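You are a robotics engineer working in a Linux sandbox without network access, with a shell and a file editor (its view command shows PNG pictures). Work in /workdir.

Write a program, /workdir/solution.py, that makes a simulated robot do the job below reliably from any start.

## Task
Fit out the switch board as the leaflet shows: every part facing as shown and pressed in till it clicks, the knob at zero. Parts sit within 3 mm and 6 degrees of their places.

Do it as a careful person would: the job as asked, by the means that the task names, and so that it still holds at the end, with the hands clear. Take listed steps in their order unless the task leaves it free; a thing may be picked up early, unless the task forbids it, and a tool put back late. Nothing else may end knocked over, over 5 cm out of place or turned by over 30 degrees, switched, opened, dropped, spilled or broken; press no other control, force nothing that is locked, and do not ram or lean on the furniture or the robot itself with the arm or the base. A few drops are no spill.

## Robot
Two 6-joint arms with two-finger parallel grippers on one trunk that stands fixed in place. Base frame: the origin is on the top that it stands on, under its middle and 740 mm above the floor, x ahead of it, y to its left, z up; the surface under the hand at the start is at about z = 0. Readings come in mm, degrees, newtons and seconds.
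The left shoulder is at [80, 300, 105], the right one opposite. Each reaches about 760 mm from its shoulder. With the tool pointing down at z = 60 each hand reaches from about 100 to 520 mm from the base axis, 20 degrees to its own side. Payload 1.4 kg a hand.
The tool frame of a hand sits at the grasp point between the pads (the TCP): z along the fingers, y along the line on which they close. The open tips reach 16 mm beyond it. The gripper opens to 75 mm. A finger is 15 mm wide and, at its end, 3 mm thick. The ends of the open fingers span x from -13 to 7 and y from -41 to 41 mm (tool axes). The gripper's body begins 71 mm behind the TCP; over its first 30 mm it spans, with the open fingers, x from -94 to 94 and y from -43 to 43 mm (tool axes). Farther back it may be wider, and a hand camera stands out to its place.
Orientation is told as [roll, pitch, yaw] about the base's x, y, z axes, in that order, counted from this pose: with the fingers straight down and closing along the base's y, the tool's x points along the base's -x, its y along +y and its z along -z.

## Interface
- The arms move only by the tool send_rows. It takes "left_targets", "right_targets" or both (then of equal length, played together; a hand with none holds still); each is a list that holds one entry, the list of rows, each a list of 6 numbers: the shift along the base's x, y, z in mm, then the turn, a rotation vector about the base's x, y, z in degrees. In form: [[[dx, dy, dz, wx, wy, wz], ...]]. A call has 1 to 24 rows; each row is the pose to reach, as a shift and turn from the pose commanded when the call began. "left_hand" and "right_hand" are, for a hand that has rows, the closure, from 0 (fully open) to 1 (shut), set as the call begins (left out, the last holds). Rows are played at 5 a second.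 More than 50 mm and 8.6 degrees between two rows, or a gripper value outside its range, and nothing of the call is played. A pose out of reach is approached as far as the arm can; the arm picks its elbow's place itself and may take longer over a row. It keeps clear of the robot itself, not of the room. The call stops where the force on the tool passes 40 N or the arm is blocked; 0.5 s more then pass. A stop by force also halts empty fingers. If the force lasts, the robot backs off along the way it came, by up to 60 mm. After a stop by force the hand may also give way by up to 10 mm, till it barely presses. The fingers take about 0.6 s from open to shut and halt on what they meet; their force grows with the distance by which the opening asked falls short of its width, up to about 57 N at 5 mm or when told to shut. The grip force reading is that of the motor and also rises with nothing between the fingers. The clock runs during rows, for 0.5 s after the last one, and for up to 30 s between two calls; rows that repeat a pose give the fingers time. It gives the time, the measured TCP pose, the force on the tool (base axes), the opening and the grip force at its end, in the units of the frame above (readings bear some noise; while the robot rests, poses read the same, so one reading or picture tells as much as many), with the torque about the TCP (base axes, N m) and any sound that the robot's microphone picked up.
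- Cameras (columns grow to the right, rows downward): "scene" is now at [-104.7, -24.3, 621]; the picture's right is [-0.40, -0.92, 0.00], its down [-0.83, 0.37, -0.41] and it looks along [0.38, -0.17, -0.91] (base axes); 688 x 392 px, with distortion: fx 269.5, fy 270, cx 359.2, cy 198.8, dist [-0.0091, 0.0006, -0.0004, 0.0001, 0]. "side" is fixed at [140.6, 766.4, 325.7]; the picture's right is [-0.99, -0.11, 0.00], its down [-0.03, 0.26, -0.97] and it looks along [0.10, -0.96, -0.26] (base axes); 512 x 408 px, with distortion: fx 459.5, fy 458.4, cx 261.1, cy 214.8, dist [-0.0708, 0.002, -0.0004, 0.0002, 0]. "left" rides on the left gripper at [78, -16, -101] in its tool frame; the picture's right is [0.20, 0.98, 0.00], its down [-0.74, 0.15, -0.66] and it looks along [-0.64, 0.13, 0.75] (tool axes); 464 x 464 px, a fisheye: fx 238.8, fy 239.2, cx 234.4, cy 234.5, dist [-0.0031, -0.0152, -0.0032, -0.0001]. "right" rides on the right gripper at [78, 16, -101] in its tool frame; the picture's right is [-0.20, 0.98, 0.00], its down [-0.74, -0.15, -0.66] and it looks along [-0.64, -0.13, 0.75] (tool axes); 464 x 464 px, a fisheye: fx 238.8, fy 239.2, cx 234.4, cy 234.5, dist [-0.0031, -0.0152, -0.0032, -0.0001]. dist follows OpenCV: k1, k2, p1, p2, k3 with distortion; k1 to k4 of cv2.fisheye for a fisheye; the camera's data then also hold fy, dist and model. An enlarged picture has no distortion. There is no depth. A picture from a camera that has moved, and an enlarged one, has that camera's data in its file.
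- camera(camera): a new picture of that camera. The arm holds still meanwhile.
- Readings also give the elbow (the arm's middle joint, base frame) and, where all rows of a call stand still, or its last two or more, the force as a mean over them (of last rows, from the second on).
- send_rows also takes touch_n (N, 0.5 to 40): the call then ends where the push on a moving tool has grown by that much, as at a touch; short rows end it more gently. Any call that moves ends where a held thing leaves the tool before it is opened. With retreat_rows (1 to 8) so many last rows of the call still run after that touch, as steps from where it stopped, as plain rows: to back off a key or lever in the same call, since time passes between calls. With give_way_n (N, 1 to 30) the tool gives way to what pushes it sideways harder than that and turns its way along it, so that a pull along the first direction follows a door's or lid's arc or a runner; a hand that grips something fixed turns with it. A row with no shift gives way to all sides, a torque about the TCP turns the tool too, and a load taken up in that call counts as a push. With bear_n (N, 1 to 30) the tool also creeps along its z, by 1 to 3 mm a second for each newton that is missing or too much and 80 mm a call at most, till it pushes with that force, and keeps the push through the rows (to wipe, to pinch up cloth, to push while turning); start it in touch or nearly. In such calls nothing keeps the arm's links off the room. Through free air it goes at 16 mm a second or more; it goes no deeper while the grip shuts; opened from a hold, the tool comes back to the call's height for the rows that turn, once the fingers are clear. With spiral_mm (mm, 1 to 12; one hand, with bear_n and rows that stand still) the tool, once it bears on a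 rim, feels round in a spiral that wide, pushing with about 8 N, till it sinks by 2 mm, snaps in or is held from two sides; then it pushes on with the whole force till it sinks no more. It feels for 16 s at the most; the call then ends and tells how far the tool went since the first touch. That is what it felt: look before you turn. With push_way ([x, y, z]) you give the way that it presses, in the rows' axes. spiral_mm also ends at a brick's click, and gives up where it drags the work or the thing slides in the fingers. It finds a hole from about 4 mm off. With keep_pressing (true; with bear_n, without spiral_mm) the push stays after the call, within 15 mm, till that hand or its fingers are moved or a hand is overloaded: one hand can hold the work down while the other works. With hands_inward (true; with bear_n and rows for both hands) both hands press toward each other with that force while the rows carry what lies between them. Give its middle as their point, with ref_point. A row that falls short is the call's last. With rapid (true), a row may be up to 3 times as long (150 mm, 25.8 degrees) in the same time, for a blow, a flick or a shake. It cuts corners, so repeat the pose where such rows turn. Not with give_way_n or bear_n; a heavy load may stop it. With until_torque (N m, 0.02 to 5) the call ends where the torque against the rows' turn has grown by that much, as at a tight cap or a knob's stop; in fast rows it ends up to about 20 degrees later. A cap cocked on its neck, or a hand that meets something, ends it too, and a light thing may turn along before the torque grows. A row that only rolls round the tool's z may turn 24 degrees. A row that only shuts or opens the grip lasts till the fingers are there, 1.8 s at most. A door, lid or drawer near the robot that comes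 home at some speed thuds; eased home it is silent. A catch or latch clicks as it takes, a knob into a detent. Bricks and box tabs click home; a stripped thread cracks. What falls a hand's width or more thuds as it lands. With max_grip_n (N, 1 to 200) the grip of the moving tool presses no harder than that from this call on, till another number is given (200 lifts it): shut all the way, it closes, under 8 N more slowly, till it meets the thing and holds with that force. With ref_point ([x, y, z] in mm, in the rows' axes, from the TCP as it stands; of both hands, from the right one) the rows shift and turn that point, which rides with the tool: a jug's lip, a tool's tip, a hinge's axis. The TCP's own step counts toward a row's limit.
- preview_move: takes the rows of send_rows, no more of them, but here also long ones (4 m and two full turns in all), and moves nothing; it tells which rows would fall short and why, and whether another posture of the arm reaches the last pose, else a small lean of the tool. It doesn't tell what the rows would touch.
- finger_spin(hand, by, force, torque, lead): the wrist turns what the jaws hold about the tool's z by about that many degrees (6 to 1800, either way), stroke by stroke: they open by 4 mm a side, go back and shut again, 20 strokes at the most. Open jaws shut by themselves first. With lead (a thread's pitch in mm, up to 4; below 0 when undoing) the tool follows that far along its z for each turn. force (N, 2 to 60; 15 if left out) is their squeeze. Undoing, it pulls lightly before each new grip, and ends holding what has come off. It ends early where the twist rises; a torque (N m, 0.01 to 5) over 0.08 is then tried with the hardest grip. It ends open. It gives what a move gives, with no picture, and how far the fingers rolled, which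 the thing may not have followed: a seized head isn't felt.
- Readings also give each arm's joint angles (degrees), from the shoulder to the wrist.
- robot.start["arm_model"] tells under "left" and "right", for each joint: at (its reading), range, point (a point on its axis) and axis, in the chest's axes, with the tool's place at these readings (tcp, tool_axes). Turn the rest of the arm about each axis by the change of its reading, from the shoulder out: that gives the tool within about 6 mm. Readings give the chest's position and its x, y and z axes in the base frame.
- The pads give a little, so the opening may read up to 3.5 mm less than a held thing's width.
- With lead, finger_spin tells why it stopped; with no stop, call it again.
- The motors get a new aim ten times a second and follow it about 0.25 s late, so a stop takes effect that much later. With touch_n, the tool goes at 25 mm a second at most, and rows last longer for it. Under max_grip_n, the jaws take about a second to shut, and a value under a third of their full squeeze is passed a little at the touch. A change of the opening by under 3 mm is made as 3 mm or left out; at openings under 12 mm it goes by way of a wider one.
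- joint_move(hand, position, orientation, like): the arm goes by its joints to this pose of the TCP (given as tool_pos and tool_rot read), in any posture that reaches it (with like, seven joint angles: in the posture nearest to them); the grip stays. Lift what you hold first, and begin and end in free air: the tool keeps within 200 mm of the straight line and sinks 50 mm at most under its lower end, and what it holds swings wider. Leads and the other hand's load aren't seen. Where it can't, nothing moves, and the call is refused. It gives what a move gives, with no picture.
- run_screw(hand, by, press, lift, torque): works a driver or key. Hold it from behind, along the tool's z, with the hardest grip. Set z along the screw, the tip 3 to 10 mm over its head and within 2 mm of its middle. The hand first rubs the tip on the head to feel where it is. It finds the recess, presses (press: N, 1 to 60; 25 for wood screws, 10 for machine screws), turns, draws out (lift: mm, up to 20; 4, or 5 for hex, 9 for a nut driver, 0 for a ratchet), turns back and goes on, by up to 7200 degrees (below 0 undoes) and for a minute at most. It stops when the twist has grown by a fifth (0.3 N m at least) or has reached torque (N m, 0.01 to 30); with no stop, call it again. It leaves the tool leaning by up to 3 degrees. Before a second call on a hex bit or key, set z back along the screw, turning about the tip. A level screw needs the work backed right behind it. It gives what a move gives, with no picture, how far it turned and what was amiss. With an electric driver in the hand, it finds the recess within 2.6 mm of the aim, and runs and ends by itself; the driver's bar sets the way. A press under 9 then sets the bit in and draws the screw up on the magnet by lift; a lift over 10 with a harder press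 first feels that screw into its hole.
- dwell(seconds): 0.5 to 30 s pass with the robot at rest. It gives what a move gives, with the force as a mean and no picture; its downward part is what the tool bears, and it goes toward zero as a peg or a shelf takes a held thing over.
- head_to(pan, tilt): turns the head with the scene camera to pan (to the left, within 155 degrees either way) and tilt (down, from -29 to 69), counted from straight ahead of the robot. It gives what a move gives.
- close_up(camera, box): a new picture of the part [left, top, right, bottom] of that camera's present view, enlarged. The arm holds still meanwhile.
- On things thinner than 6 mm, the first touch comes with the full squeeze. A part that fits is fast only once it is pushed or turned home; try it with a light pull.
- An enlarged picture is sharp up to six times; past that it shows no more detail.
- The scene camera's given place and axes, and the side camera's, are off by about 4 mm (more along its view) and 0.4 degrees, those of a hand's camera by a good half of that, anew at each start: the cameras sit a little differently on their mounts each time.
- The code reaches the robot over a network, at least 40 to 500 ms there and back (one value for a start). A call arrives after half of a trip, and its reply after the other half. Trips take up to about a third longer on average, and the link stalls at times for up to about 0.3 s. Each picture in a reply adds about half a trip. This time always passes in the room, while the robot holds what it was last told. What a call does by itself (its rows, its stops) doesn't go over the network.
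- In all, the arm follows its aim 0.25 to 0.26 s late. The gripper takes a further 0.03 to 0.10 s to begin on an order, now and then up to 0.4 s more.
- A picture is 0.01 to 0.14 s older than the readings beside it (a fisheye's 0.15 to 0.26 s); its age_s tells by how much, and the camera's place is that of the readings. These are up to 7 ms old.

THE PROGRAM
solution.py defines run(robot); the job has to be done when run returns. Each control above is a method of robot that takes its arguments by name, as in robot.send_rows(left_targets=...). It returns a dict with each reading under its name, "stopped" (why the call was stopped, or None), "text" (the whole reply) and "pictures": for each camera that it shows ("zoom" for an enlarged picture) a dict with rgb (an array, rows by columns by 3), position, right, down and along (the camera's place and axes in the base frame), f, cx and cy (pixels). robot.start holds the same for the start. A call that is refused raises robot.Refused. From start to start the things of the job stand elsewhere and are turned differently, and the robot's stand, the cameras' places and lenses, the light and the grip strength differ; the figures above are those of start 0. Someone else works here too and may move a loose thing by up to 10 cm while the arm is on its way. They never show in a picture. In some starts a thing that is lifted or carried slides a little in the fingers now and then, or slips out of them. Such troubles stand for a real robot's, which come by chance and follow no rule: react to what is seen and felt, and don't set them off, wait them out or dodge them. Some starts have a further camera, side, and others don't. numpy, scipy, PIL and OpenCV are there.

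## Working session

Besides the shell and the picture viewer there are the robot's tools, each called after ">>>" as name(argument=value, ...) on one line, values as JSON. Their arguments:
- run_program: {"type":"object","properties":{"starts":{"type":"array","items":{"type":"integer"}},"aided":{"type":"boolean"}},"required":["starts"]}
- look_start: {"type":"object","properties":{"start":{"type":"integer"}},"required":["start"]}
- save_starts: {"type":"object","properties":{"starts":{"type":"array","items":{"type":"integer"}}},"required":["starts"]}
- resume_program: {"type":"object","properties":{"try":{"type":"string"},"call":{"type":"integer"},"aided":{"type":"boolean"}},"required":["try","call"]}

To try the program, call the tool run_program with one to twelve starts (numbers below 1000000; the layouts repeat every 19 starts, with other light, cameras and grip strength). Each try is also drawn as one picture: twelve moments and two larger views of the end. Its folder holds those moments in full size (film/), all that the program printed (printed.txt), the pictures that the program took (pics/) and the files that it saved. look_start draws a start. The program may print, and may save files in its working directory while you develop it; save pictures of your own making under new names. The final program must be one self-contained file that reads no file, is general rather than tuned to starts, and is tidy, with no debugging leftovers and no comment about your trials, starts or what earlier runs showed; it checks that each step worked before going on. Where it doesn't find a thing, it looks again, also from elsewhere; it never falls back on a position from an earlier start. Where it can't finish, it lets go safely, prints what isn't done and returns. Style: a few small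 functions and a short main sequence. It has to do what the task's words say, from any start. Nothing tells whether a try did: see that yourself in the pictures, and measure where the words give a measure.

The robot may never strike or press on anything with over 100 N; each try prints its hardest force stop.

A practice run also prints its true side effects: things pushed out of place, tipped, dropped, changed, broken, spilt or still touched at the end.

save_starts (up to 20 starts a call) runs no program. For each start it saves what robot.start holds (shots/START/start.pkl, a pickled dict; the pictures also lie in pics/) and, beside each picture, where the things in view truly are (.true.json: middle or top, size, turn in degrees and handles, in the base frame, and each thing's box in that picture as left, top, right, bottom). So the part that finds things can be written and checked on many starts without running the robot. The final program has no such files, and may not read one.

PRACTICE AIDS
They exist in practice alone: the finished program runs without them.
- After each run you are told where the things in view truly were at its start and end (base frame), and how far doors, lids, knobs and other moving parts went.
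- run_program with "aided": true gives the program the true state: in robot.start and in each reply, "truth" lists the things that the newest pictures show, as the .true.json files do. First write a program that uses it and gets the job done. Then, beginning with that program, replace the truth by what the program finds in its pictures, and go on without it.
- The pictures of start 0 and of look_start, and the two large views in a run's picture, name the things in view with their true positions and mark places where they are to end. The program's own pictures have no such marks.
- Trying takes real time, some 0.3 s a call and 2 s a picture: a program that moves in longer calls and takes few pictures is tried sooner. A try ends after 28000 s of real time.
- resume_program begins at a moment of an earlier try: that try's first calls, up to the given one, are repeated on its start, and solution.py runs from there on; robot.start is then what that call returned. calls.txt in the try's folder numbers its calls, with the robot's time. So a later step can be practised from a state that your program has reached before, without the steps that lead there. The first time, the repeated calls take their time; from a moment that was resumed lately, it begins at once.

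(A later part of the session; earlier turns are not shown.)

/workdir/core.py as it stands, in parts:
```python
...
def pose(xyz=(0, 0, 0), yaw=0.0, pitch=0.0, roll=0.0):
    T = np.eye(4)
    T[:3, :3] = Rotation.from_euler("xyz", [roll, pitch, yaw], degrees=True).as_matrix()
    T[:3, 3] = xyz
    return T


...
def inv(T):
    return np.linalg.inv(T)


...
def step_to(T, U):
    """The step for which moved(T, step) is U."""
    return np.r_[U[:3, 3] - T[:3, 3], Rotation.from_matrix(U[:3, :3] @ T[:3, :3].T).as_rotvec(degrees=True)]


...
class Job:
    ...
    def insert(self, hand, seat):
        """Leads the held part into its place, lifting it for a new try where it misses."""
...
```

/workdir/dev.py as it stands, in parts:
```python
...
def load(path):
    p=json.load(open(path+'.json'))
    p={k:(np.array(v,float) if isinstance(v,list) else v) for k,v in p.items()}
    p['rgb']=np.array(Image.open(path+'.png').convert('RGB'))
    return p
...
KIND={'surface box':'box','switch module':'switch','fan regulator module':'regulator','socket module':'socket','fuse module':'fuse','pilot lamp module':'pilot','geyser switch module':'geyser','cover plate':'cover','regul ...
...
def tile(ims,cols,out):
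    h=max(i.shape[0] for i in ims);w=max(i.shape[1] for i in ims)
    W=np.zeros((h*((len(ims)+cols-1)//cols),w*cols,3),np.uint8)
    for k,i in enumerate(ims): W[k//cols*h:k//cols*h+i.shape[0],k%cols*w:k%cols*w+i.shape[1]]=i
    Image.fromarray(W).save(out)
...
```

```bash
cd /workdir && cat src/70_flow.py; cat exp/aid.py exp/trace.py exp/common.py
```

```text
# ---------------------------------------------------------------- the job

# A part is taken at grip and is width thick there. Its foot is lined up at the height hover in the board, begins to
# go in at mouth, is led in to entry and is home at seat. The shut fingers, spread by that much, press on its top.
Handling = namedtuple("Handling", "grip width hover mouth entry seat top spread")
HANDLING = dict(
    switch=Handling((0, 0, 28.6), 44, 55, 38, 25, 14, 36, 0),
    geyser=Handling((0, 0, 28.6), 44, 55, 38, 25, 14, 36, 0),
    pilot=Handling((0, 0, 28.6), 44, 55, 38, 25, 14, 36, 0),
    fuse=Handling((0, 0, 28.6), 44, 55, 38, 25, 14, 33, 22),
    socket=Handling((0, 0, 28.6), 44, 55, 38, 25, 14, 33, 0),
    regulator=Handling((0, 0, 28.6), 44, 55, 38, 25, 14, 33, 26),
    cover=Handling((14, 0, 9.5), 21.5, 61, 47, 43, 38, 8, 0),
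    carrier=Handling((0, 0, 24), 17, 54, 47, 36, 33, None, 0),
    knob=Handling((0, 0, 12), 27, 63, 57, 48, 47.5, None, 0),
    lamp=Handling((0, 0, 27), 42, 54, 47, 36, 33, None, 0))
LEAFLET = [("switch", -2.5, 1), ("switch", -1.5, 1), ("switch", -0.5, 1), ("switch", 0.5, 1), ("switch", 2.5, -1),
           ("socket", 1, -1), ("regulator", 2, 1), ("geyser", -0.5, -1), ("pilot", -1.5, -1), ("fuse", -2.5, -1),
           ("cover", 0, 0), ("carrier", -2.5, -1), ("knob", 2, 1), ("lamp", 1, -1)]
TILTS = (14, 8, 20, 2, -4, 26, 32)


def sideways(miss, part):
    """How far a small step takes the mating faces of a part sideways."""
    return np.hypot(norm(miss[:2]), np.radians(miss[5]) * (0.6 * part.shape.radius if part else 20))


class Job:
    def __init__(self, robot):
        self.robot, self.hands = robot, [Hand(robot, "left"), Hand(robot, "right")]
        self.things, self.box, self.busy = [], None, None

    def park(self, hand):
        way = 1 if hand.side == "left" else -1
        hand.travel(pose((210, 490 * way, 170), 20 * way) @ DOWN)

    def use(self, hand):
        """Gives one hand the work space."""
        if self.busy not in (None, hand):
            self.park(self.busy)
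        self.busy = hand

    def choose(self, kind, *places, hands=None, tilts=TILTS[:5]):
        """The hand and the tool's pose on a part with which it gets to all these places."""
        for tilt in tilts:
            for hand in hands or self.hands:
                turns = range(0, 360, 15) if kind in ROUND else (0, 180)
                holds = [tool_at(shift(*HANDLING[kind].grip), PAD, turn, tilt) for turn in turns]
                holds = [hold for hold in holds if all(hand.reaches(T @ hold) for T in places)]
                if holds:
                    return hand, min(holds, key=lambda hold: max(abs(hand.chain.inverse(T @ hold)[0][5]) for T in places))

    def free_spots(self, part):
        """Places on the bare table in front of the robot, the roomiest first."""
        def room(xy):
            gaps = [norm(np.maximum(np.abs(carry(inv(T), [*xy, 0])[:2]) - size, 0)) for T, size in self.taken]
            return min(*gaps, norm(xy) - 75)
        spots = [(x, y) for x in range(120, 330, 20) for y in range(-140, 141, 20)]
        return [pose((*xy, 0), yaw_of(self.box.T)) for xy in sorted(spots, key=lambda xy: -min(room(xy), 60) + 0.1 * abs(xy[1])) if room(xy) > 35]

    def miss(self, hand, goal):
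        """Looks, and tells the step from the held part, or else the pads, to where they are to be."""
        look(hand, self.things)
        if hand.held:
            examine(hand, self.things)
        point = hand.grip if hand.held else shift(*PAD)
        return step_to(hand.T @ point, goal() @ point)

    def align(self, hand, goal, tolerance):
        """Brings the tool to a pose that follows what the hand sees."""
        for attempt in range(7):
            hand.settle(goal())
            miss = self.miss(hand, goal)
            print("   align", miss)
            if sideways(miss, hand.held) < tolerance * (1 + 0.08 * attempt) and norm(miss[3:]) < 2 * tolerance:
                return

    def pick(self, hand, part, hold):
        handling = HANDLING[part.kind]
        above = shift(z=part.shape.height - handling.grip[2] + 14)
        self.use(hand)
        hand.travel(part.T @ hold, handling.width + 18)
        look(hand, self.things)
        self.confirm(hand, part)
        self.align(hand, lambda: above @ part.T @ hold, 2.0)
        self.confirm(hand, part)
        hand.move(part.T @ hold, pace=6)
        look(hand, self.things)
        print("   down", step_to(hand.T, part.T @ hold))
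        grip = squared(part.kind, inv(hand.T) @ part.T)
        hand.jaws(0)
        print("   width", hand.width)
        if abs(hand.width - handling.width) > 4:
            hand.jaws(handling.width + 18)
            raise Mishap(f"the fingers missed the {part.kind}")
        hand.held, hand.grip, hand.grasped = part, grip, hand.width
        hand.rise()
        examine(hand, self.things)

    def let_go(self, hand):
        hand.held.T, hand.held = hand.T @ hand.grip, None
        hand.jaws(hand.width + 10)
        hand.move(shift(z=35) @ hand.T, pace=10)

    def set_down(self, hand, spot):
        part = hand.held
        hand.travel(spot @ inv(hand.grip))
        look(hand, self.things)
        self.align(hand, lambda: shift(z=15) @ spot @ inv(hand.grip), 4.0)
        hand.move(shift(z=-1.5) @ spot @ inv(hand.grip), pace=4)
        self.let_go(hand)
        part.T = pose((*part.T[:2, 3], 0), yaw_of(part.T))
        look(hand, self.things)

    def insert(self, hand, seat):
        """Leads the held part into its place, lifting it for a new try where it misses."""
        part, handling, lead = hand.held, HANDLING[hand.held.kind], np.zeros(2)

        def tool(height):
            return self.box.T @ at_height(seat, height) @ inv(hand.grip)
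        hand.travel(tool(handling.hover))
        self.miss(hand, lambda: tool(handling.hover))
        for attempt in range(9):
            self.align(hand, lambda: shift(*lead) @ tool(handling.hover), 1.1)
            hand.move(tool(handling.mouth + 4), pace=3)
            miss = self.miss(hand, lambda: tool(handling.mouth + 4))
            print("   mouth", miss)
            if sideways(miss, part) < 1.3 + 0.1 * attempt:
                hand.move(tool(handling.mouth + 1), tool(handling.entry), pace=3)
                miss = self.miss(hand, lambda: tool(handling.mouth))
                print("   in", miss, hand.force)
                if miss[2] > min(2.5, 0.2 * (handling.mouth - handling.entry)):
                    return
            else:
                lead = np.clip(lead + 0.3 * miss[:2], -1, 1)
            hand.move(tool(handling.hover + 4), pace=8)
        raise Mishap(f"the {part.kind} doesn't go in")

    def bear_down(self, hand, T, point):
        """Presses ever harder till the part clicks."""
        for newtons in range(10, 50, 5):
            ok = hand.push(T, point, newtons)
            print("   push", newtons, step_to(hand.T, T), hand.force)
            if not ok or hand.clicks or hand.force[2] > 33:
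                break
        hand.push(T, point, 0)

    def press(self, hand, part, seat, hold):
        handling = HANDLING[part.kind]
        turned = np.eye(4)
        turned[:3, :3] = hold[:3, :3]

        def tool():
            return self.box.T @ seat @ shift(z=handling.top + 1.5) @ turned @ shift(*-TIP)
        hand.jaws(handling.spread)
        self.align(hand, lambda: shift(z=part.shape.height - handling.top + 8) @ tool(), 2.5)
        hand.move(shift(z=-2) @ tool(), pace=4)
        self.bear_down(hand, tool(), TIP)
        hand.move(shift(z=35) @ tool(), pace=12)

    def standing_out(self, hand, part, seat):
        """Finds how a part lies that was let into its place, and tells by how much it stands out."""
        rest, handling = [t for t in self.things if t is not part], HANDLING[part.kind]
        view = look(hand, rest)
        guesses = [part.placed(self.box.T @ at_height(seat, z)) for z in np.arange(handling.seat, handling.mouth + 1, 3)]
        for guess in guesses:
            fit(view, FIXED, {guess: np.array([1, 1, 2, 2, 2, 2])}, rest)
        best = max(guesses, key=lambda t: t.match)
        part.T, part.match = best.T, best.match
        print("   lies", step_to(self.box.T @ seat, part.T), round(part.match, 2))
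        return (inv(self.box.T @ seat) @ part.T)[2, 3]

    def relay(self, part, goal):
        """Takes a part to where a hand that gets to its place can take it."""
        for spot in self.free_spots(part):
            first = self.choose(part.kind, spot, goal) and self.choose(part.kind, part.T, spot, tilts=TILTS)
            if first:
                print("  relay", spot[:2, 3])
                self.pick(first[0], part, first[1])
                return self.set_down(first[0], spot)
        raise Mishap(f"the {part.kind} is out of reach")

    def fit_part(self, kind, seat):
        part = min((t for t in self.things if t.kind == kind), key=lambda t: norm(t.T[:2, 3] - self.box.T[:2, 3]))
        if not self.choose(kind, part.T, self.box.T @ seat):
            self.relay(part, self.box.T @ seat)
        hand, hold = self.choose(kind, part.T, self.box.T @ seat, tilts=TILTS)
        print("  hand", hand.side, lean_of(hold @ DOWN), yaw_of(hold))
        self.pick(hand, part, hold)
        hand.clicks = 0
        self.insert(hand, seat)
        if HANDLING[kind].top is None:
            self.bear_down(hand, self.box.T @ shift(z=1.5) @ seat @ inv(hand.grip), hand.grip[:3, 3])
        self.let_go(hand)
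        if self.standing_out(hand, part, seat) > 5 and kind == "cover":
            raise Mishap("the cover lies on the modules")
        if not hand.clicks and HANDLING[kind].top:
            self.press(hand, part, seat, hold)
            self.standing_out(hand, part, seat)
        print("  clicked", hand.clicks)
        self.things.remove(part)
        self.box.own = self.box.shape.joined(part.shape, seat)


def run(robot):
    job = Job(robot)
    for hand in job.hands:
        job.park(hand)
    job.survey()
    for kind, column, row in LEAFLET:
        seat = shift(column * PITCH, row * ROW, HANDLING[kind].seat)
        for _ in range(3):
            try:
                print(kind, column, row)
                job.fit_part(kind, seat)
                break
            except Mishap as mishap:
                print("MISHAP", mishap)
                if "slipped" in str(mishap):
                    job.record(kind)
                    break
                if job.busy.held:
                    job.let_go(job.busy)
                    break
    job.park(job.busy)
def _survey(self):
    self.robot.head_to(pan=0,tilt=55)
    r=self.robot.camera(camera='scene'); self.things=true_things(r); self.box=[t for t in self.things if t.kind=='box'][0]
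    self.taken=[(pose(o['centre'],o['yaw']),np.array(o['size'][:2])/2) for o in r['truth'] if 'tray' in o['name'] or 'box' in o['name']]
    self.things+=[Thing('tray',pose(o['centre'][:2]+[0],o['yaw'])) for o in r['truth'] if 'tray' in o['name']]
    print([t.kind for t in self.things],len(self.taken))
    v=View(r['pictures']['scene'])
    for t in [self.box]+[t for t in self.things if t.kind in('cover','geyser')]:
        u,w=v.project(t.T[:3,3]); u=np.clip(u,85,688-85); w=np.clip(w,75,392-75)
        self.robot.close_up(camera='scene',box=[u-80,w-70,u+80,w+70])
def _confirm(self,hand,part):
    print('   match',round(part.match,2),part.seen)
    if part.match<.5:
        now=[t for t in true_things(self.robot.camera(camera='scene'))+true_things(self.robot.camera(camera=hand.side)) if t.kind==part.kind and all(o is part or norm(o.T[:2,3]-t.T[:2,3])>12 for o in self.things if o.kind==part.kind)]
        if now:
            t=min(now,key=lambda t:norm(t.T[:3,3]-part.T[:3,3])); d=step_to(part.T,t.T); print('   truth',d)
            if norm(d[:2])>6: part.T=t.T; raise Mishap('moved')
Job.survey,Job.confirm=_survey,_confirm

def _record(self,kind):
    h=self.busy; part=min((t for t in self.things if t.kind==kind),key=lambda t:norm(t.T[:3,3]-h.T[:3,3])); print('lost at',part.T[:3,3])
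    self.things.remove(part); h.jaws(70); look(h,self.things); h.rise(); look(h,self.things); self.park(h)
    r=self.robot.camera(camera='scene'); print([o for o in r['truth'] if KIND.get(o['name'])==kind])
    u,w=View(r['pictures']['scene']).project(part.T[:3,3]*[1,1,0]); u=np.clip(u,85,688-85); w=np.clip(w,75,392-75)
    self.robot.close_up(camera='scene',box=[u-80,w-70,u+80,w+70])
Job.record=_record
SHOTS=[]; OWN={}
def _th(things): 
    return [(t.kind,t.T,t.own and OWN.setdefault(id(t.own),(t.own,dict(rows=t.own.rows,bodies=t.own.bodies)))[1]) for t in things]
def _jpg(d):
    return dict(d,rgb=cv2.imencode('.jpg',np.asarray(d['rgb']),[cv2.IMWRITE_JPEG_QUALITY,97,cv2.IMWRITE_JPEG_SAMPLING_FACTOR,cv2.IMWRITE_JPEG_SAMPLING_FACTOR_444])[1])
_look,_examine=look,examine
def look(hand,things,*a,**k):
    T0=hand.T; v=_look(hand,things,*a,**k); things=[t for t in things if t is not hand.held]
    print('    #%d look'%len(SHOTS),round(total_match(things),2),step_to(T0,hand.T))
    SHOTS.append(('look',_jpg(v.data),v.T,_th(things),[(t.kind,t.T) for t in v.riders],None)); return v
def examine(hand,things,*a,**k):
    T0,g0=hand.T,hand.grip; v,p=_examine(hand,things,*a,**k); things=[t for t in things if t is not hand.held]
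    print('    #%d examine'%len(SHOTS),round(p.match,2),step_to(g0,hand.grip),'cam',step_to(T0,hand.T)[:3],'sq',step_to(squared(p.kind,hand.grip),hand.grip)[[1,3,5]])
    SHOTS.append(('exam',_jpg(v.data),v.T,_th(things),[(t.kind,t.T) for t in v.riders[:3]],(p.kind,v.T@inv(hand.lens.T)@p.T))); return v,p
_note=Hand.note
def note(self,r):
    _note(self,r)
    for l in r.get('text','').split('\n'):
        if l and not l.startswith(('left_','right_','t:','chest','head pan','left joints','right joints','stops so far')): print('   >>',r['t'],l)
Hand.note=note
_run=run
def run(robot):
    try: _run(robot)
    finally:
        pickle.dump(SHOTS,open('shots.pkl','wb')); print(' '*3300+'.')
KIND={'surface box':'box','switch module':'switch','fan regulator module':'regulator','socket module':'socket','fuse module':'fuse','pilot lamp module':'pilot','geyser switch module':'geyser','cover plate':'cover','regulator knob':'knob','fuse carrier':'carrier','night lamp':'lamp'}
import pickle
np.set_printoptions(precision=2,suppress=True,linewidth=190)
def true_things(reply):
    return [Thing(KIND[o['name']],pose(o['centre'][:2]+[o['foot_top_z'][0]],o['yaw'])) for o in reply['truth'] if KIND.get(o['name']) in SHAPES]
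```

```bash
cd /workdir; cat dev.py; cat show.py; cat summ.sh; cat exp/e6.py; ls runs | tail -40; ls shots shots/0 shots/0/pics
```

```text
import json,numpy as np,cv2
from PIL import Image
def load(path):
    p=json.load(open(path+'.json'))
    p={k:(np.array(v,float) if isinstance(v,list) else v) for k,v in p.items()}
    p['rgb']=np.array(Image.open(path+'.png').convert('RGB'))
    return p
def proj(p,P):
    d=np.asarray(P,float)-p['position']
    x,y,z=d@p['right'],d@p['down'],d@p['along']
    return np.stack([p['cx']+p['f']*x/z,p['cy']+p.get('fy',p['f'])*y/z],-1)
def rect(p,x0,x1,y0,y1,z,s=5,gamma=1.0,grid=10):
    xs=np.arange(x1,x0,-1/s); ys=np.arange(y1,y0,-1/s)
    X,Y=np.meshgrid(xs,ys,indexing='ij')
    uv=proj(p,np.stack([X,Y,np.full_like(X,z)],-1)).astype(np.float32)
    im=cv2.remap(p['rgb'],uv[...,0],uv[...,1],cv2.INTER_CUBIC)
    im=(255*(im/255.)**gamma).astype(np.uint8)
    for x in np.arange(np.ceil(x0/grid)*grid,x1,grid):
        v=int((x1-x)*s); cv2.line(im,(0,v),(8,v),(255,255,0)); cv2.putText(im,str(int(x)),(10,v+4),0,0.35,(255,255,0))
    for y in np.arange(np.ceil(y0/grid)*grid,y1,grid):
        u=int((y1-y)*s); cv2.line(im,(u,0),(u,8),(255,255,0)); cv2.putText(im,str(int(y)),(u-10,20),0,0.35,(255,255,0))
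    return im
KIND={'surface box':'box','switch module':'switch','fan regulator module':'regulator','socket module':'socket','fuse module':'fuse','pilot lamp module':'pilot','geyser switch module':'geyser','cover plate':'cover','regulator knob':'knob','fuse carrier':'carrier','night lamp':'lamp'}
def truth_things(C,s):
    t=json.load(open(f'/workdir/shots/{s%19}/pics/000_scene.true.json'))['things']
    return [C.Thing(KIND[o['name']],C.pose(o['centre'][:2]+[o['foot_top_z'][0]],o['yaw'])) for o in t if KIND.get(o['name']) in C.SHAPES]
def draw(C,view,things,others=None,k=2,gamma=1.0):
    im=cv2.resize((255*(view.rgb/255.)**gamma).astype(np.uint8),None,fx=k,fy=k,interpolation=cv2.INTER_CUBIC)
    for t in things:
        rows=C.outline(view,t,things if others is None else others)
        if not len(rows): continue
        _,uv,n,_=C.trace(view,t.T,rows); off,w=C.find_edges(view,uv,n,rows[:,5],2)
        for p,o,ww in zip(uv,off,w):
            cv2.circle(im,tuple(int(round(v*16)) for v in (p+.5)*k-.5),14,(0,255,0) if abs(o)<.8 and ww>.3 else (255,0,255),-1,cv2.LINE_AA,4)
    return im
def tile(ims,cols,out):
    h=max(i.shape[0] for i in ims);w=max(i.shape[1] for i in ims)
    W=np.zeros((h*((len(ims)+cols-1)//cols),w*cols,3),np.uint8)
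    for k,i in enumerate(ims): W[k//cols*h:k//cols*h+i.shape[0],k%cols*w:k%cols*w+i.shape[1]]=i
    Image.fromarray(W).save(out)
def plot(series,size=(460,330),title=''):
    W,H=size; im=np.full((H,W,3),255,np.uint8); X=np.concatenate([s[0] for s in series]); Y=np.concatenate([s[1] for s in series])
    x0,x1,y0,y1=X.min(),X.max()+1e-9,Y.min(),Y.max()+1e-9; cols=[(200,0,0),(0,0,220),(0,140,0),(200,120,0),(150,0,150),(0,150,150)]
    f=lambda x,y:(int(45+(x-x0)/(x1-x0)*(W-55)),int(H-20-(y-y0)/(y1-y0)*(H-40)))
    for y in np.linspace(y0,y1,6): cv2.line(im,f(x0,y),f(x1,y),(225,225,225)); cv2.putText(im,f'{y:.2f}',(0,f(x0,y)[1]),0,.4,(0,0,0))
    for x in np.linspace(x0,x1,6): cv2.putText(im,f'{x:.1f}',(f(x,y0)[0]-12,H-4),0,.4,(0,0,0))
    for k,(x,y) in enumerate(series):
        P=[f(a,b) for a,b in zip(x,y)]
        for a,b in zip(P,P[1:]): cv2.line(im,a,b,cols[k%6])
        for a in P: cv2.circle(im,a,2,cols[k%6],-1)
    cv2.putText(im,title,(50,14),0,.5,(0,0,0)); return im
import sys; sys.path.insert(0,'/workdir')
from dev import *
import core as C, pickle
def thing(a):
    t=C.Thing(a[0],a[1])
    if len(a)>2 and a[2]: t.own=C.Shape(); t.own.__dict__=a[2]
    return t
def shot(s):
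    tag,p,T,th,rid,held=s[:6]; p=dict(p,rgb=cv2.imdecode(p['rgb'],1)) if p['rgb'].ndim<3 else p; v=C.View(p); v.T=T; v.riders=[thing(a) for a in rid]
    return v,[thing(a) for a in th]+([thing(held)] if held else [])
if __name__=='__main__':
    S=pickle.load(open(sys.argv[1]+'/shots.pkl','rb'))
    idx=eval(sys.argv[2]) if len(sys.argv)>2 else range(len(S))
    k=float(sys.argv[3]) if len(sys.argv)>3 else 1
    ims=[]
    for i in idx:
        if i>=len(S): break
        v,th=shot(S[i]); im=draw(C,v,th if len(sys.argv)<5 else [],k=k,gamma=.7); cv2.putText(im,f'{i} {S[i][0]}',(3,14),0,.5,(255,255,0)); ims.append(im)
    tile(ims,max(1,min(len(ims),int(1900//ims[0].shape[1]))),'pics/m1.png')
#!/bin/bash
for d in runs/$1_start*; do echo "== $d: $(grep -E 'MISHAP|>>|clicked 0|lost at|truth' $d/printed.txt | grep -v 'heard: snap' | cut -c1-${2:-110} | sed 's/^ *//' | uniq -c | sed 's/^ *//; s/^1 //' | head -${3:-12} | tr '\n' '|')"; done
def run(robot):
    job=Job(robot)
    for hand in job.hands: job.park(hand)
    job.survey(); h=job.hands[0]; job.use(h)
    r=robot.preview_move(left_targets=[[step_to(h.reading,T).tolist() for T in (pose((250,300,150))@DOWN,pose((120,200,40),-45)@DOWN,pose((300,200,40),-45)@DOWN)]]); print({k:v for k,v in r.items() if k in('stopped','text')}, list(r))
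    for tilt,turn,mode in [(14,0,'ff'),(14,0,'bear'),(24,30,'ff'),(4,30,'ff')]:
        T=lambda: tool_at(job.box.T@shift(60,0,38),TIP,turn,tilt)
        h.travel(T(),0); look(h,job.things); job.align(h,lambda: shift(z=8)@T(),3); h.move(shift(z=-2)@T(),pace=4)
        print('--',tilt,turn,mode,h.q)
        for n in (10,20,25,30,33,36,40):
            if mode=='bear' and n>25:
                d=unit(step_to(h.reading,h.chain.forward(h.aim))[:3])
                r=robot.send_rows(left_targets=[[[0]*6]*8],bear_n=30,push_way=[0,0,-1]); h.note(r); print('bear',r['stopped'],step_to(h.T,T()),h.force); 
                print(job.miss(h,T)); h.relax(); break
            a=h.aim; ok=h.push(T(),TIP,n); print(n,ok,step_to(h.T,T())[:3],h.force,h.aim-h.q,step_to(h.reading,h.chain.forward(h.aim)).round(0))
            if not ok: break
            v=h.picture(); v.T=h.T@v.T; locate_camera(v,[job.box],[job.box],slack(6,2)); print('      true',carry(v.T@inv(h.lens.T),TIP)-carry(T(),TIP))
        h.move(shift(z=35)@T(),pace=12)
    print(' '*3300+'.')
002_start0
003_start7
004_start7
005_start7
006_start26
006_start7
007_start26
008_start7
009_start0
010_start0
011_start26
012_start26
012_start45
013_start26
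014_start0
014_start26
014_start7
015_start1
015_start10
015_start12
015_start13
015_start15
015_start2
015_start3
015_start4
015_start5
015_start6
015_start8
015_start9
016_start1
shots:
0
1
10
11
12
13
14
15
16
17
18
2
3
4
5
6
7
8
9

shots/0:
pics
start.pkl

shots/0/pics:
000_left.json
000_left.png
000_left.true.json
000_right.json
000_right.png
000_right.true.json
000_scene.json
000_scene.png
000_scene.true.json
000_side.json
000_side.png
000_side.true.json
```

View /workdir/start0/pics/000_scene.png

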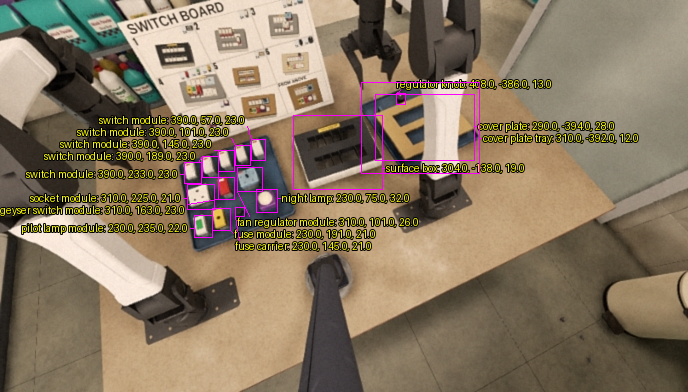

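```bash
cd /workdir && ls runs/015_start1 runs/015_start1/pics | head -30; python3 - <<'E'
import json,numpy as np
import core as C
for s in range(19):
    t=json.load(open(f'shots/{s}/pics/000_scene.true.json'))['things']
    tr=[o for o in t if 'tray' in o['name']]
    print(s,[(o['name'][:10],[round(x) for x in o['centre'][:2]],round(o['yaw'])) for o in t if 'tray' in o['name'] or 'box' in o['name']], len(t))
t=json.load(open(f'shots/0/pics/000_scene.true.json'))['things']
for o in t: print(o['name'],o['centre'],o['yaw'],o['size'])
E
```

```text
runs/015_start1:
calls.txt
film
film.png
pics
printed.txt
shots.pkl
solution.py

runs/015_start1/pics:
000_left.json
000_left.png
000_right.json
000_right.png
000_scene.json
000_scene.png
000_side.json
000_side.png
005_scene.json
005_scene.png
006_zoom.json
006_zoom.png
007_zoom.json
007_zoom.png
008_zoom.json
008_zoom.png
012_left.json
012_left.png
014_left.json
014_left.png
0 [('surface bo', [304, -138], -93), ('cover plat', [310, -392], -86)] 16
1 [('surface bo', [340, -20], -90), ('cover plat', [383, -264], -90)] 16
2 [('surface bo', [385, -76], -49), ('cover plat', [580, -289], -39)] 16
3 [('surface bo', [356, 5], -90), ('module tra', [360, 295], -90)] 16
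4 [('surface bo', [290, 30], -90), ('module tra', [310, 295], -90)] 16
5 [('surface bo', [311, -135], -91), ('cover plat', [298, -401], -100)] 16
6 [('surface bo', [374, -118], -89), ('cover plat', [345, -386], -85)] 16
7 [('surface bo', [340, -20], -90), ('module tra', [360, 245], -90)] 16
8 [('surface bo', [396, 26], -93), ('module tra', [360, 295], -90)] 16
9 [('surface bo', [340, 30], -90), ('module tra', [360, 295], -90)] 16
10 [('surface bo', [319, -191], -92)] 16
11 [('surface bo', [333, -3], -93), ('cover plat', [322, -291], -89)] 16
12 [('surface bo', [369, -48], -103), ('module tra', [368, 247], -91)] 16
13 [('surface bo', [340, -120], -90), ('cover plat', [367, -388], -80)] 16
14 [('surface bo', [358, -37], -94), ('module tra', [360, 245], -90)] 16
15 [('surface bo', [349, 24], -93), ('module tra', [360, 295], -90)] 16
16 [('surface bo', [342, -72], -91), ('cover plat', [371, -338], -85)] 16
17 [('surface bo', [360, -122], -90), ('cover plat', [358, -426], -97)] 16
18 [('surface bo', [381, -61], -84), ('cover plat', [345, -357], -77)] 16
surface box [304.0, -138.0, 19.0] -93.0 [204.0, 154.0, 38.0]
switch module [390.0, 233.0, 23.0] -90.0 [22.0, 44.0, 38.0]
switch module [390.0, 189.0, 23.0] -90.0 [22.0, 44.0, 38.0]
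switch module [390.0, 145.0, 23.0] -90.0 [22.0, 44.0, 38.0]
switch module [390.0, 101.0, 23.0] -90.0 [22.0, 44.0, 38.0]
switch module [390.0, 57.0, 23.0] -90.0 [22.0, 44.0, 38.0]
fan regulator module [310.0, 101.0, 26.0] -90.0 [44.0, 44.0, 43.0]
socket module [310.0, 225.0, 21.0] -90.0 [44.0, 44.0, 33.0]
fuse module [230.0, 191.0, 21.0] -90.0 [22.0, 44.0, 33.0]
pilot lamp module [230.0, 235.0, 22.0] -90.0 [22.0, 44.0, 36.0]
geyser switch module [310.0, 163.0, 23.0] -90.0 [22.0, 44.0, 38.0]
cover plate [290.0, -394.0, 28.0] -86.0 [220.0, 170.0, 8.0]
regulator knob [408.0, -386.0, 13.0] -86.0 [27.0, 27.0, 17.0]
fuse carrier [230.0, 145.0, 21.0] -90.0 [17.0, 17.0, 30.0]
night lamp [230.0, 75.0, 32.0] -90.0 [40.0, 42.0, 51.0]
cover plate tray [310.0, -392.0, 12.0] -86.0 [250.0, 260.0, 24.0]
```

```bash
cd /workdir && python3 - <<'E'
import json,numpy as np,glob
import core as C
from dev import *
np.set_printoptions(precision=0,suppress=True,linewidth=220)
for s in range(19):
    th={}
    for f in glob.glob(f'shots/{s}/pics/*.true.json'):
        for o in json.load(open(f))['things']:
            th[(o['name'],tuple(o['centre']))]=o
    th=list(th.values())
    P=lambda o:C.pose(o['centre'][:2]+[0],o['yaw'])
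    g=lambda n:[o for o in th if o['name']==n]
    mt=[o for o in th if 'module tray' in o['name']]; ct=g('cover plate tray')
    out=f"{s} n={len(th)} "
    ref=P(g('geyser switch module')[0])
    for o in mt: out+=f"mt {o['centre'][:2]} {o['yaw']} rel {C.step_to(np.eye(4),C.inv(ref)@P(o))[[0,1,5]]} "
    for n in ('switch module','socket module','fan regulator module','fuse module','pilot lamp module','fuse carrier','night lamp'):
        out+=' '.join(str(C.step_to(np.eye(4),C.inv(ref)@P(o))[[0,1,5]].round()) for o in g(n)[:1])
    for o in ct:
        out+=f" | ct {o['centre'][:2]} {o['yaw']} "+str(C.step_to(np.eye(4),C.inv(P(o))@P(g('cover plate')[0]))[[0,1,5]])+str(C.step_to(np.eye(4),C.inv(P(o))@P(g('regulator knob')[0]))[[0,1,5]])
    print(out, set(o['name'] for o in th)-set(KIND)-{'module tray','cover plate tray'})
E
python3 - <<'E'
import sys; sys.path.insert(0,'/workdir')
from dev import *
import glob
ims=[load(f'/workdir/runs/015_start{s}/pics/005_scene')['rgb'] for s in (1,2,3,10,12,13)]
tile(ims,2,'/workdir/pics/m1.png')
E
```

```text
0 n=16 [-70.  80.   0.][-62.   0.   0.][62. -0.  0.][-28. -80.   0.][-72. -80.   0.][ 18. -80.   0.][ 88. -80.   0.] | ct [310.0, -392.0] -86.0 [  1. -20.   0.][ 1. 98.  0.] set()
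1 n=16 [-70.  80.   0.][-62.   0.   0.][62.  0.  0.][-28. -80.   0.][-72. -80.   0.][ 18. -80.   0.][ 88. -80.   0.] | ct [383.0, -264.0] -90.0 [  0. -20.   0.][ 1. 98.  0.] set()
2 n=16 [-70.  80.   0.][-62.  -0.   0.][62. -1.  0.][-29. -80.   0.][-73. -80.   0.][ 18. -80.   0.][ 87. -80.   0.] | ct [580.0, -289.0] -39.0 [  0. -19.   0.][ 1. 99.  0.] set()
3 n=16 mt [360.0, 295.0] -90.0 rel [18.  0.  0.] [-70.  80.   0.][-62.   0.   0.][62.  0.  0.][-28. -80.   0.][-72. -80.   0.][ 18. -80.   0.][ 88. -80.   0.] set()
4 n=16 mt [310.0, 295.0] -90.0 rel [18.  0.  0.] [-70.  80.   0.][-62.   0.   0.][62.  0.  0.][-28. -80.   0.][-72. -80.   0.][ 18. -80.   0.][ 88. -80.   0.] set()
5 n=16 [-70.  80.   0.][-62.   0.   0.][62. -0.  0.][-28. -80.   0.][-72. -80.   0.][ 18. -80.   0.][ 88. -80.   0.] | ct [298.0, -401.0] -100.0 [ -0. -20.  -0.][-0. 98. -0.] set()
6 n=16 [-70.  80.   0.][-62.   0.   0.][62. -0.  0.][-28. -80.   0.][-72. -80.   0.][ 18. -80.   0.][ 88. -80.   0.] | ct [345.0, -386.0] -85.0 [  0. -20.   0.][ 1. 98.  0.] set()
7 n=16 mt [360.0, 245.0] -90.0 rel [18.  0.  0.] [-70.  80.   0.][-62.   0.   0.][62.  0.  0.][-28. -80.   0.][-72. -80.   0.][ 18. -80.   0.][ 88. -80.   0.] set()
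8 n=16 mt [360.0, 295.0] -90.0 rel [18.  0.  0.] [-70.  80.   0.][-62.   0.   0.][62.  0.  0.][-28. -80.   0.][-72. -80.   0.][ 18. -80.   0.][ 88. -80.   0.] set()
9 n=16 mt [360.0, 295.0] -90.0 rel [18.  0.  0.] [-70.  80.   0.][-62.   0.   0.][62.  0.  0.][-28. -80.   0.][-72. -80.   0.][ 18. -80.   0.][ 88. -80.   0.] set()
10 n=16 [-70.  80.   0.][-62.   0.   0.][62.  0.  0.][-28. -80.   0.][-72. -80.   0.][ 18. -80.   0.][ 88. -80.   0.] {'switch board leaflet'}
11 n=16 [-70.  80.   0.][-62.   0.   0.][62.  0.  0.][-28. -80.   0.][-72. -80.   0.][ 18. -80.   0.][ 88. -80.   0.] | ct [322.0, -291.0] -89.0 [ -0. -20.   0.][ 1. 98.  0.] set()
12 n=16 mt [368.0, 247.0] -91.0 rel [18.  0.  0.] [-70.  80.   0.][-62.  -0.   0.][62.  0.  0.][-28. -80.   0.][-72. -80.   0.][ 18. -80.   0.][ 88. -79.   0.] set()
13 n=16 [-70.  80.   0.][-62.   0.   0.][62. -0.  0.][-28. -80.   0.][-72. -80.   0.][ 18. -80.   0.][ 88. -80.   0.] | ct [367.0, -388.0] -80.0 [ -1. -20.   0.][ 0. 98.  0.] set()
14 n=16 mt [360.0, 245.0] -90.0 rel [18.  0.  0.] [-70.  80.   0.][-62.   0.   0.][62.  0.  0.][-28. -80.   0.][-72. -80.   0.][ 18. -80.   0.][ 88. -80.   0.] set()
15 n=16 mt [360.0, 295.0] -90.0 rel [18.  0.  0.] [-70.  80.   0.][-62.   0.   0.][62.  0.  0.][-28. -80.   0.][-72. -80.   0.][ 18. -80.   0.][ 88. -80.   0.] set()
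16 n=16 [-70.  80.   0.][-62.   0.   0.][62.  0.  0.][-28. -80.   0.][-72. -80.   0.][ 18. -80.   0.][ 88. -80.   0.] | ct [371.0, -338.0] -85.0 [  0. -20.   0.][-0. 98.  0.] set()
17 n=16 [-70.  80.   0.][-62.   0.   0.][62. -0.  0.][-28. -80.   0.][-72. -80.   0.][ 18. -80.   0.][ 88. -80.   0.] | ct [358.0, -426.0] -97.0 [  0. -20.  -0.][-1. 98. -0.] set()
18 n=16 [-70.  80.   0.][-62.   0.   0.][62.  0.  0.][-28. -80.   0.][-72. -80.   0.][ 18. -80.   0.][ 88. -80.   0.] | ct [345.0, -357.0] -77.0 [  0. -21.   0.][-1. 98.  0.] set()Traceback (most recent call last):
  File "<stdin>", line 4, in <module>
  File "/workdir/dev.py", line 4, in load
    p=json.load(open(path+'.json'))
                ~~~~^^^^^^^^^^^^^^
FileNotFoundError: [Errno 2] No such file or directory: '/workdir/runs/015_start3/pics/005_scene.json'
```

View /workdir/pics/m1.png

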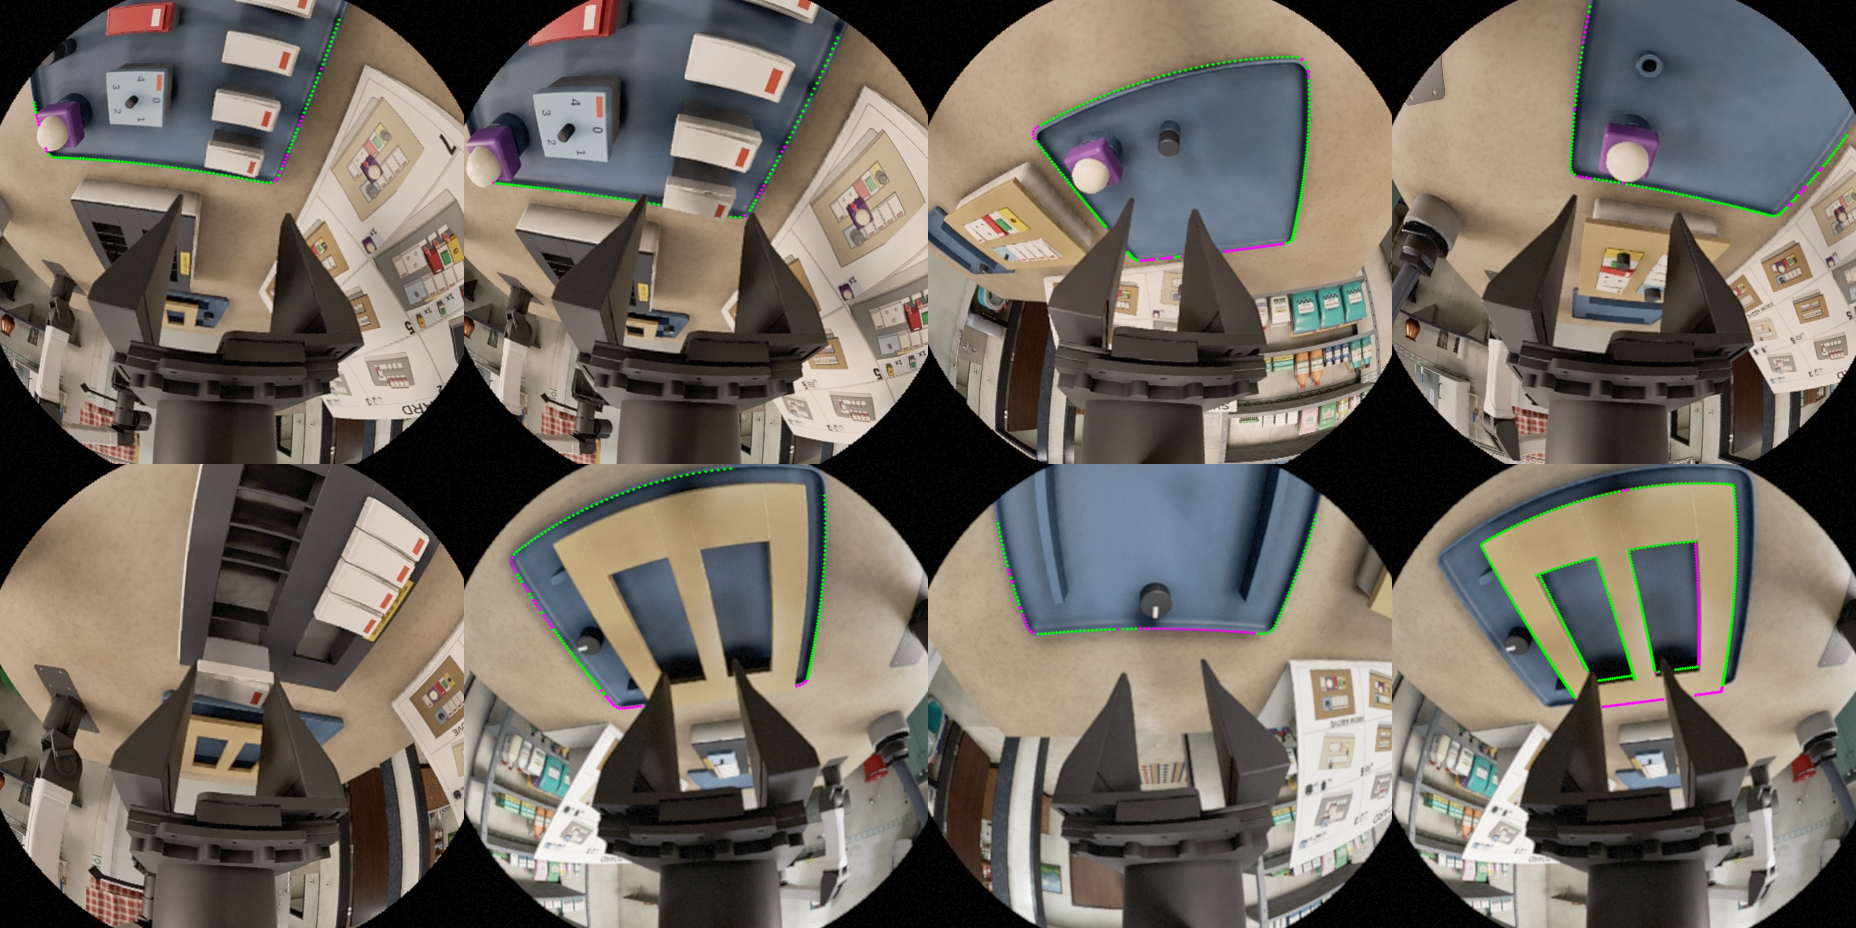

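```bash
cd /workdir && python3 - <<'E'
import sys; sys.path.insert(0,'/workdir')
from dev import *
import glob
ims=[load(sorted(glob.glob(f'/workdir/runs/015_start{s}/pics/*_scene.png'))[1][:-4])['rgb'] for s in (1,2,3,10,12,13)]
tile(ims,2,'/workdir/pics/m1.png')
ims=[load(f[:-4])['rgb'] for s in (1,2) for f in sorted(glob.glob(f'/workdir/runs/015_start{s}/pics/*_zoom.png'))[:3]]
print([i.shape for i in ims])
tile(ims,3,'/workdir/pics/m2.png')
E
```

```text
[(389, 688, 3), (389, 688, 3), (389, 688, 3), (389, 688, 3), (389, 688, 3), (389, 688, 3)]
```

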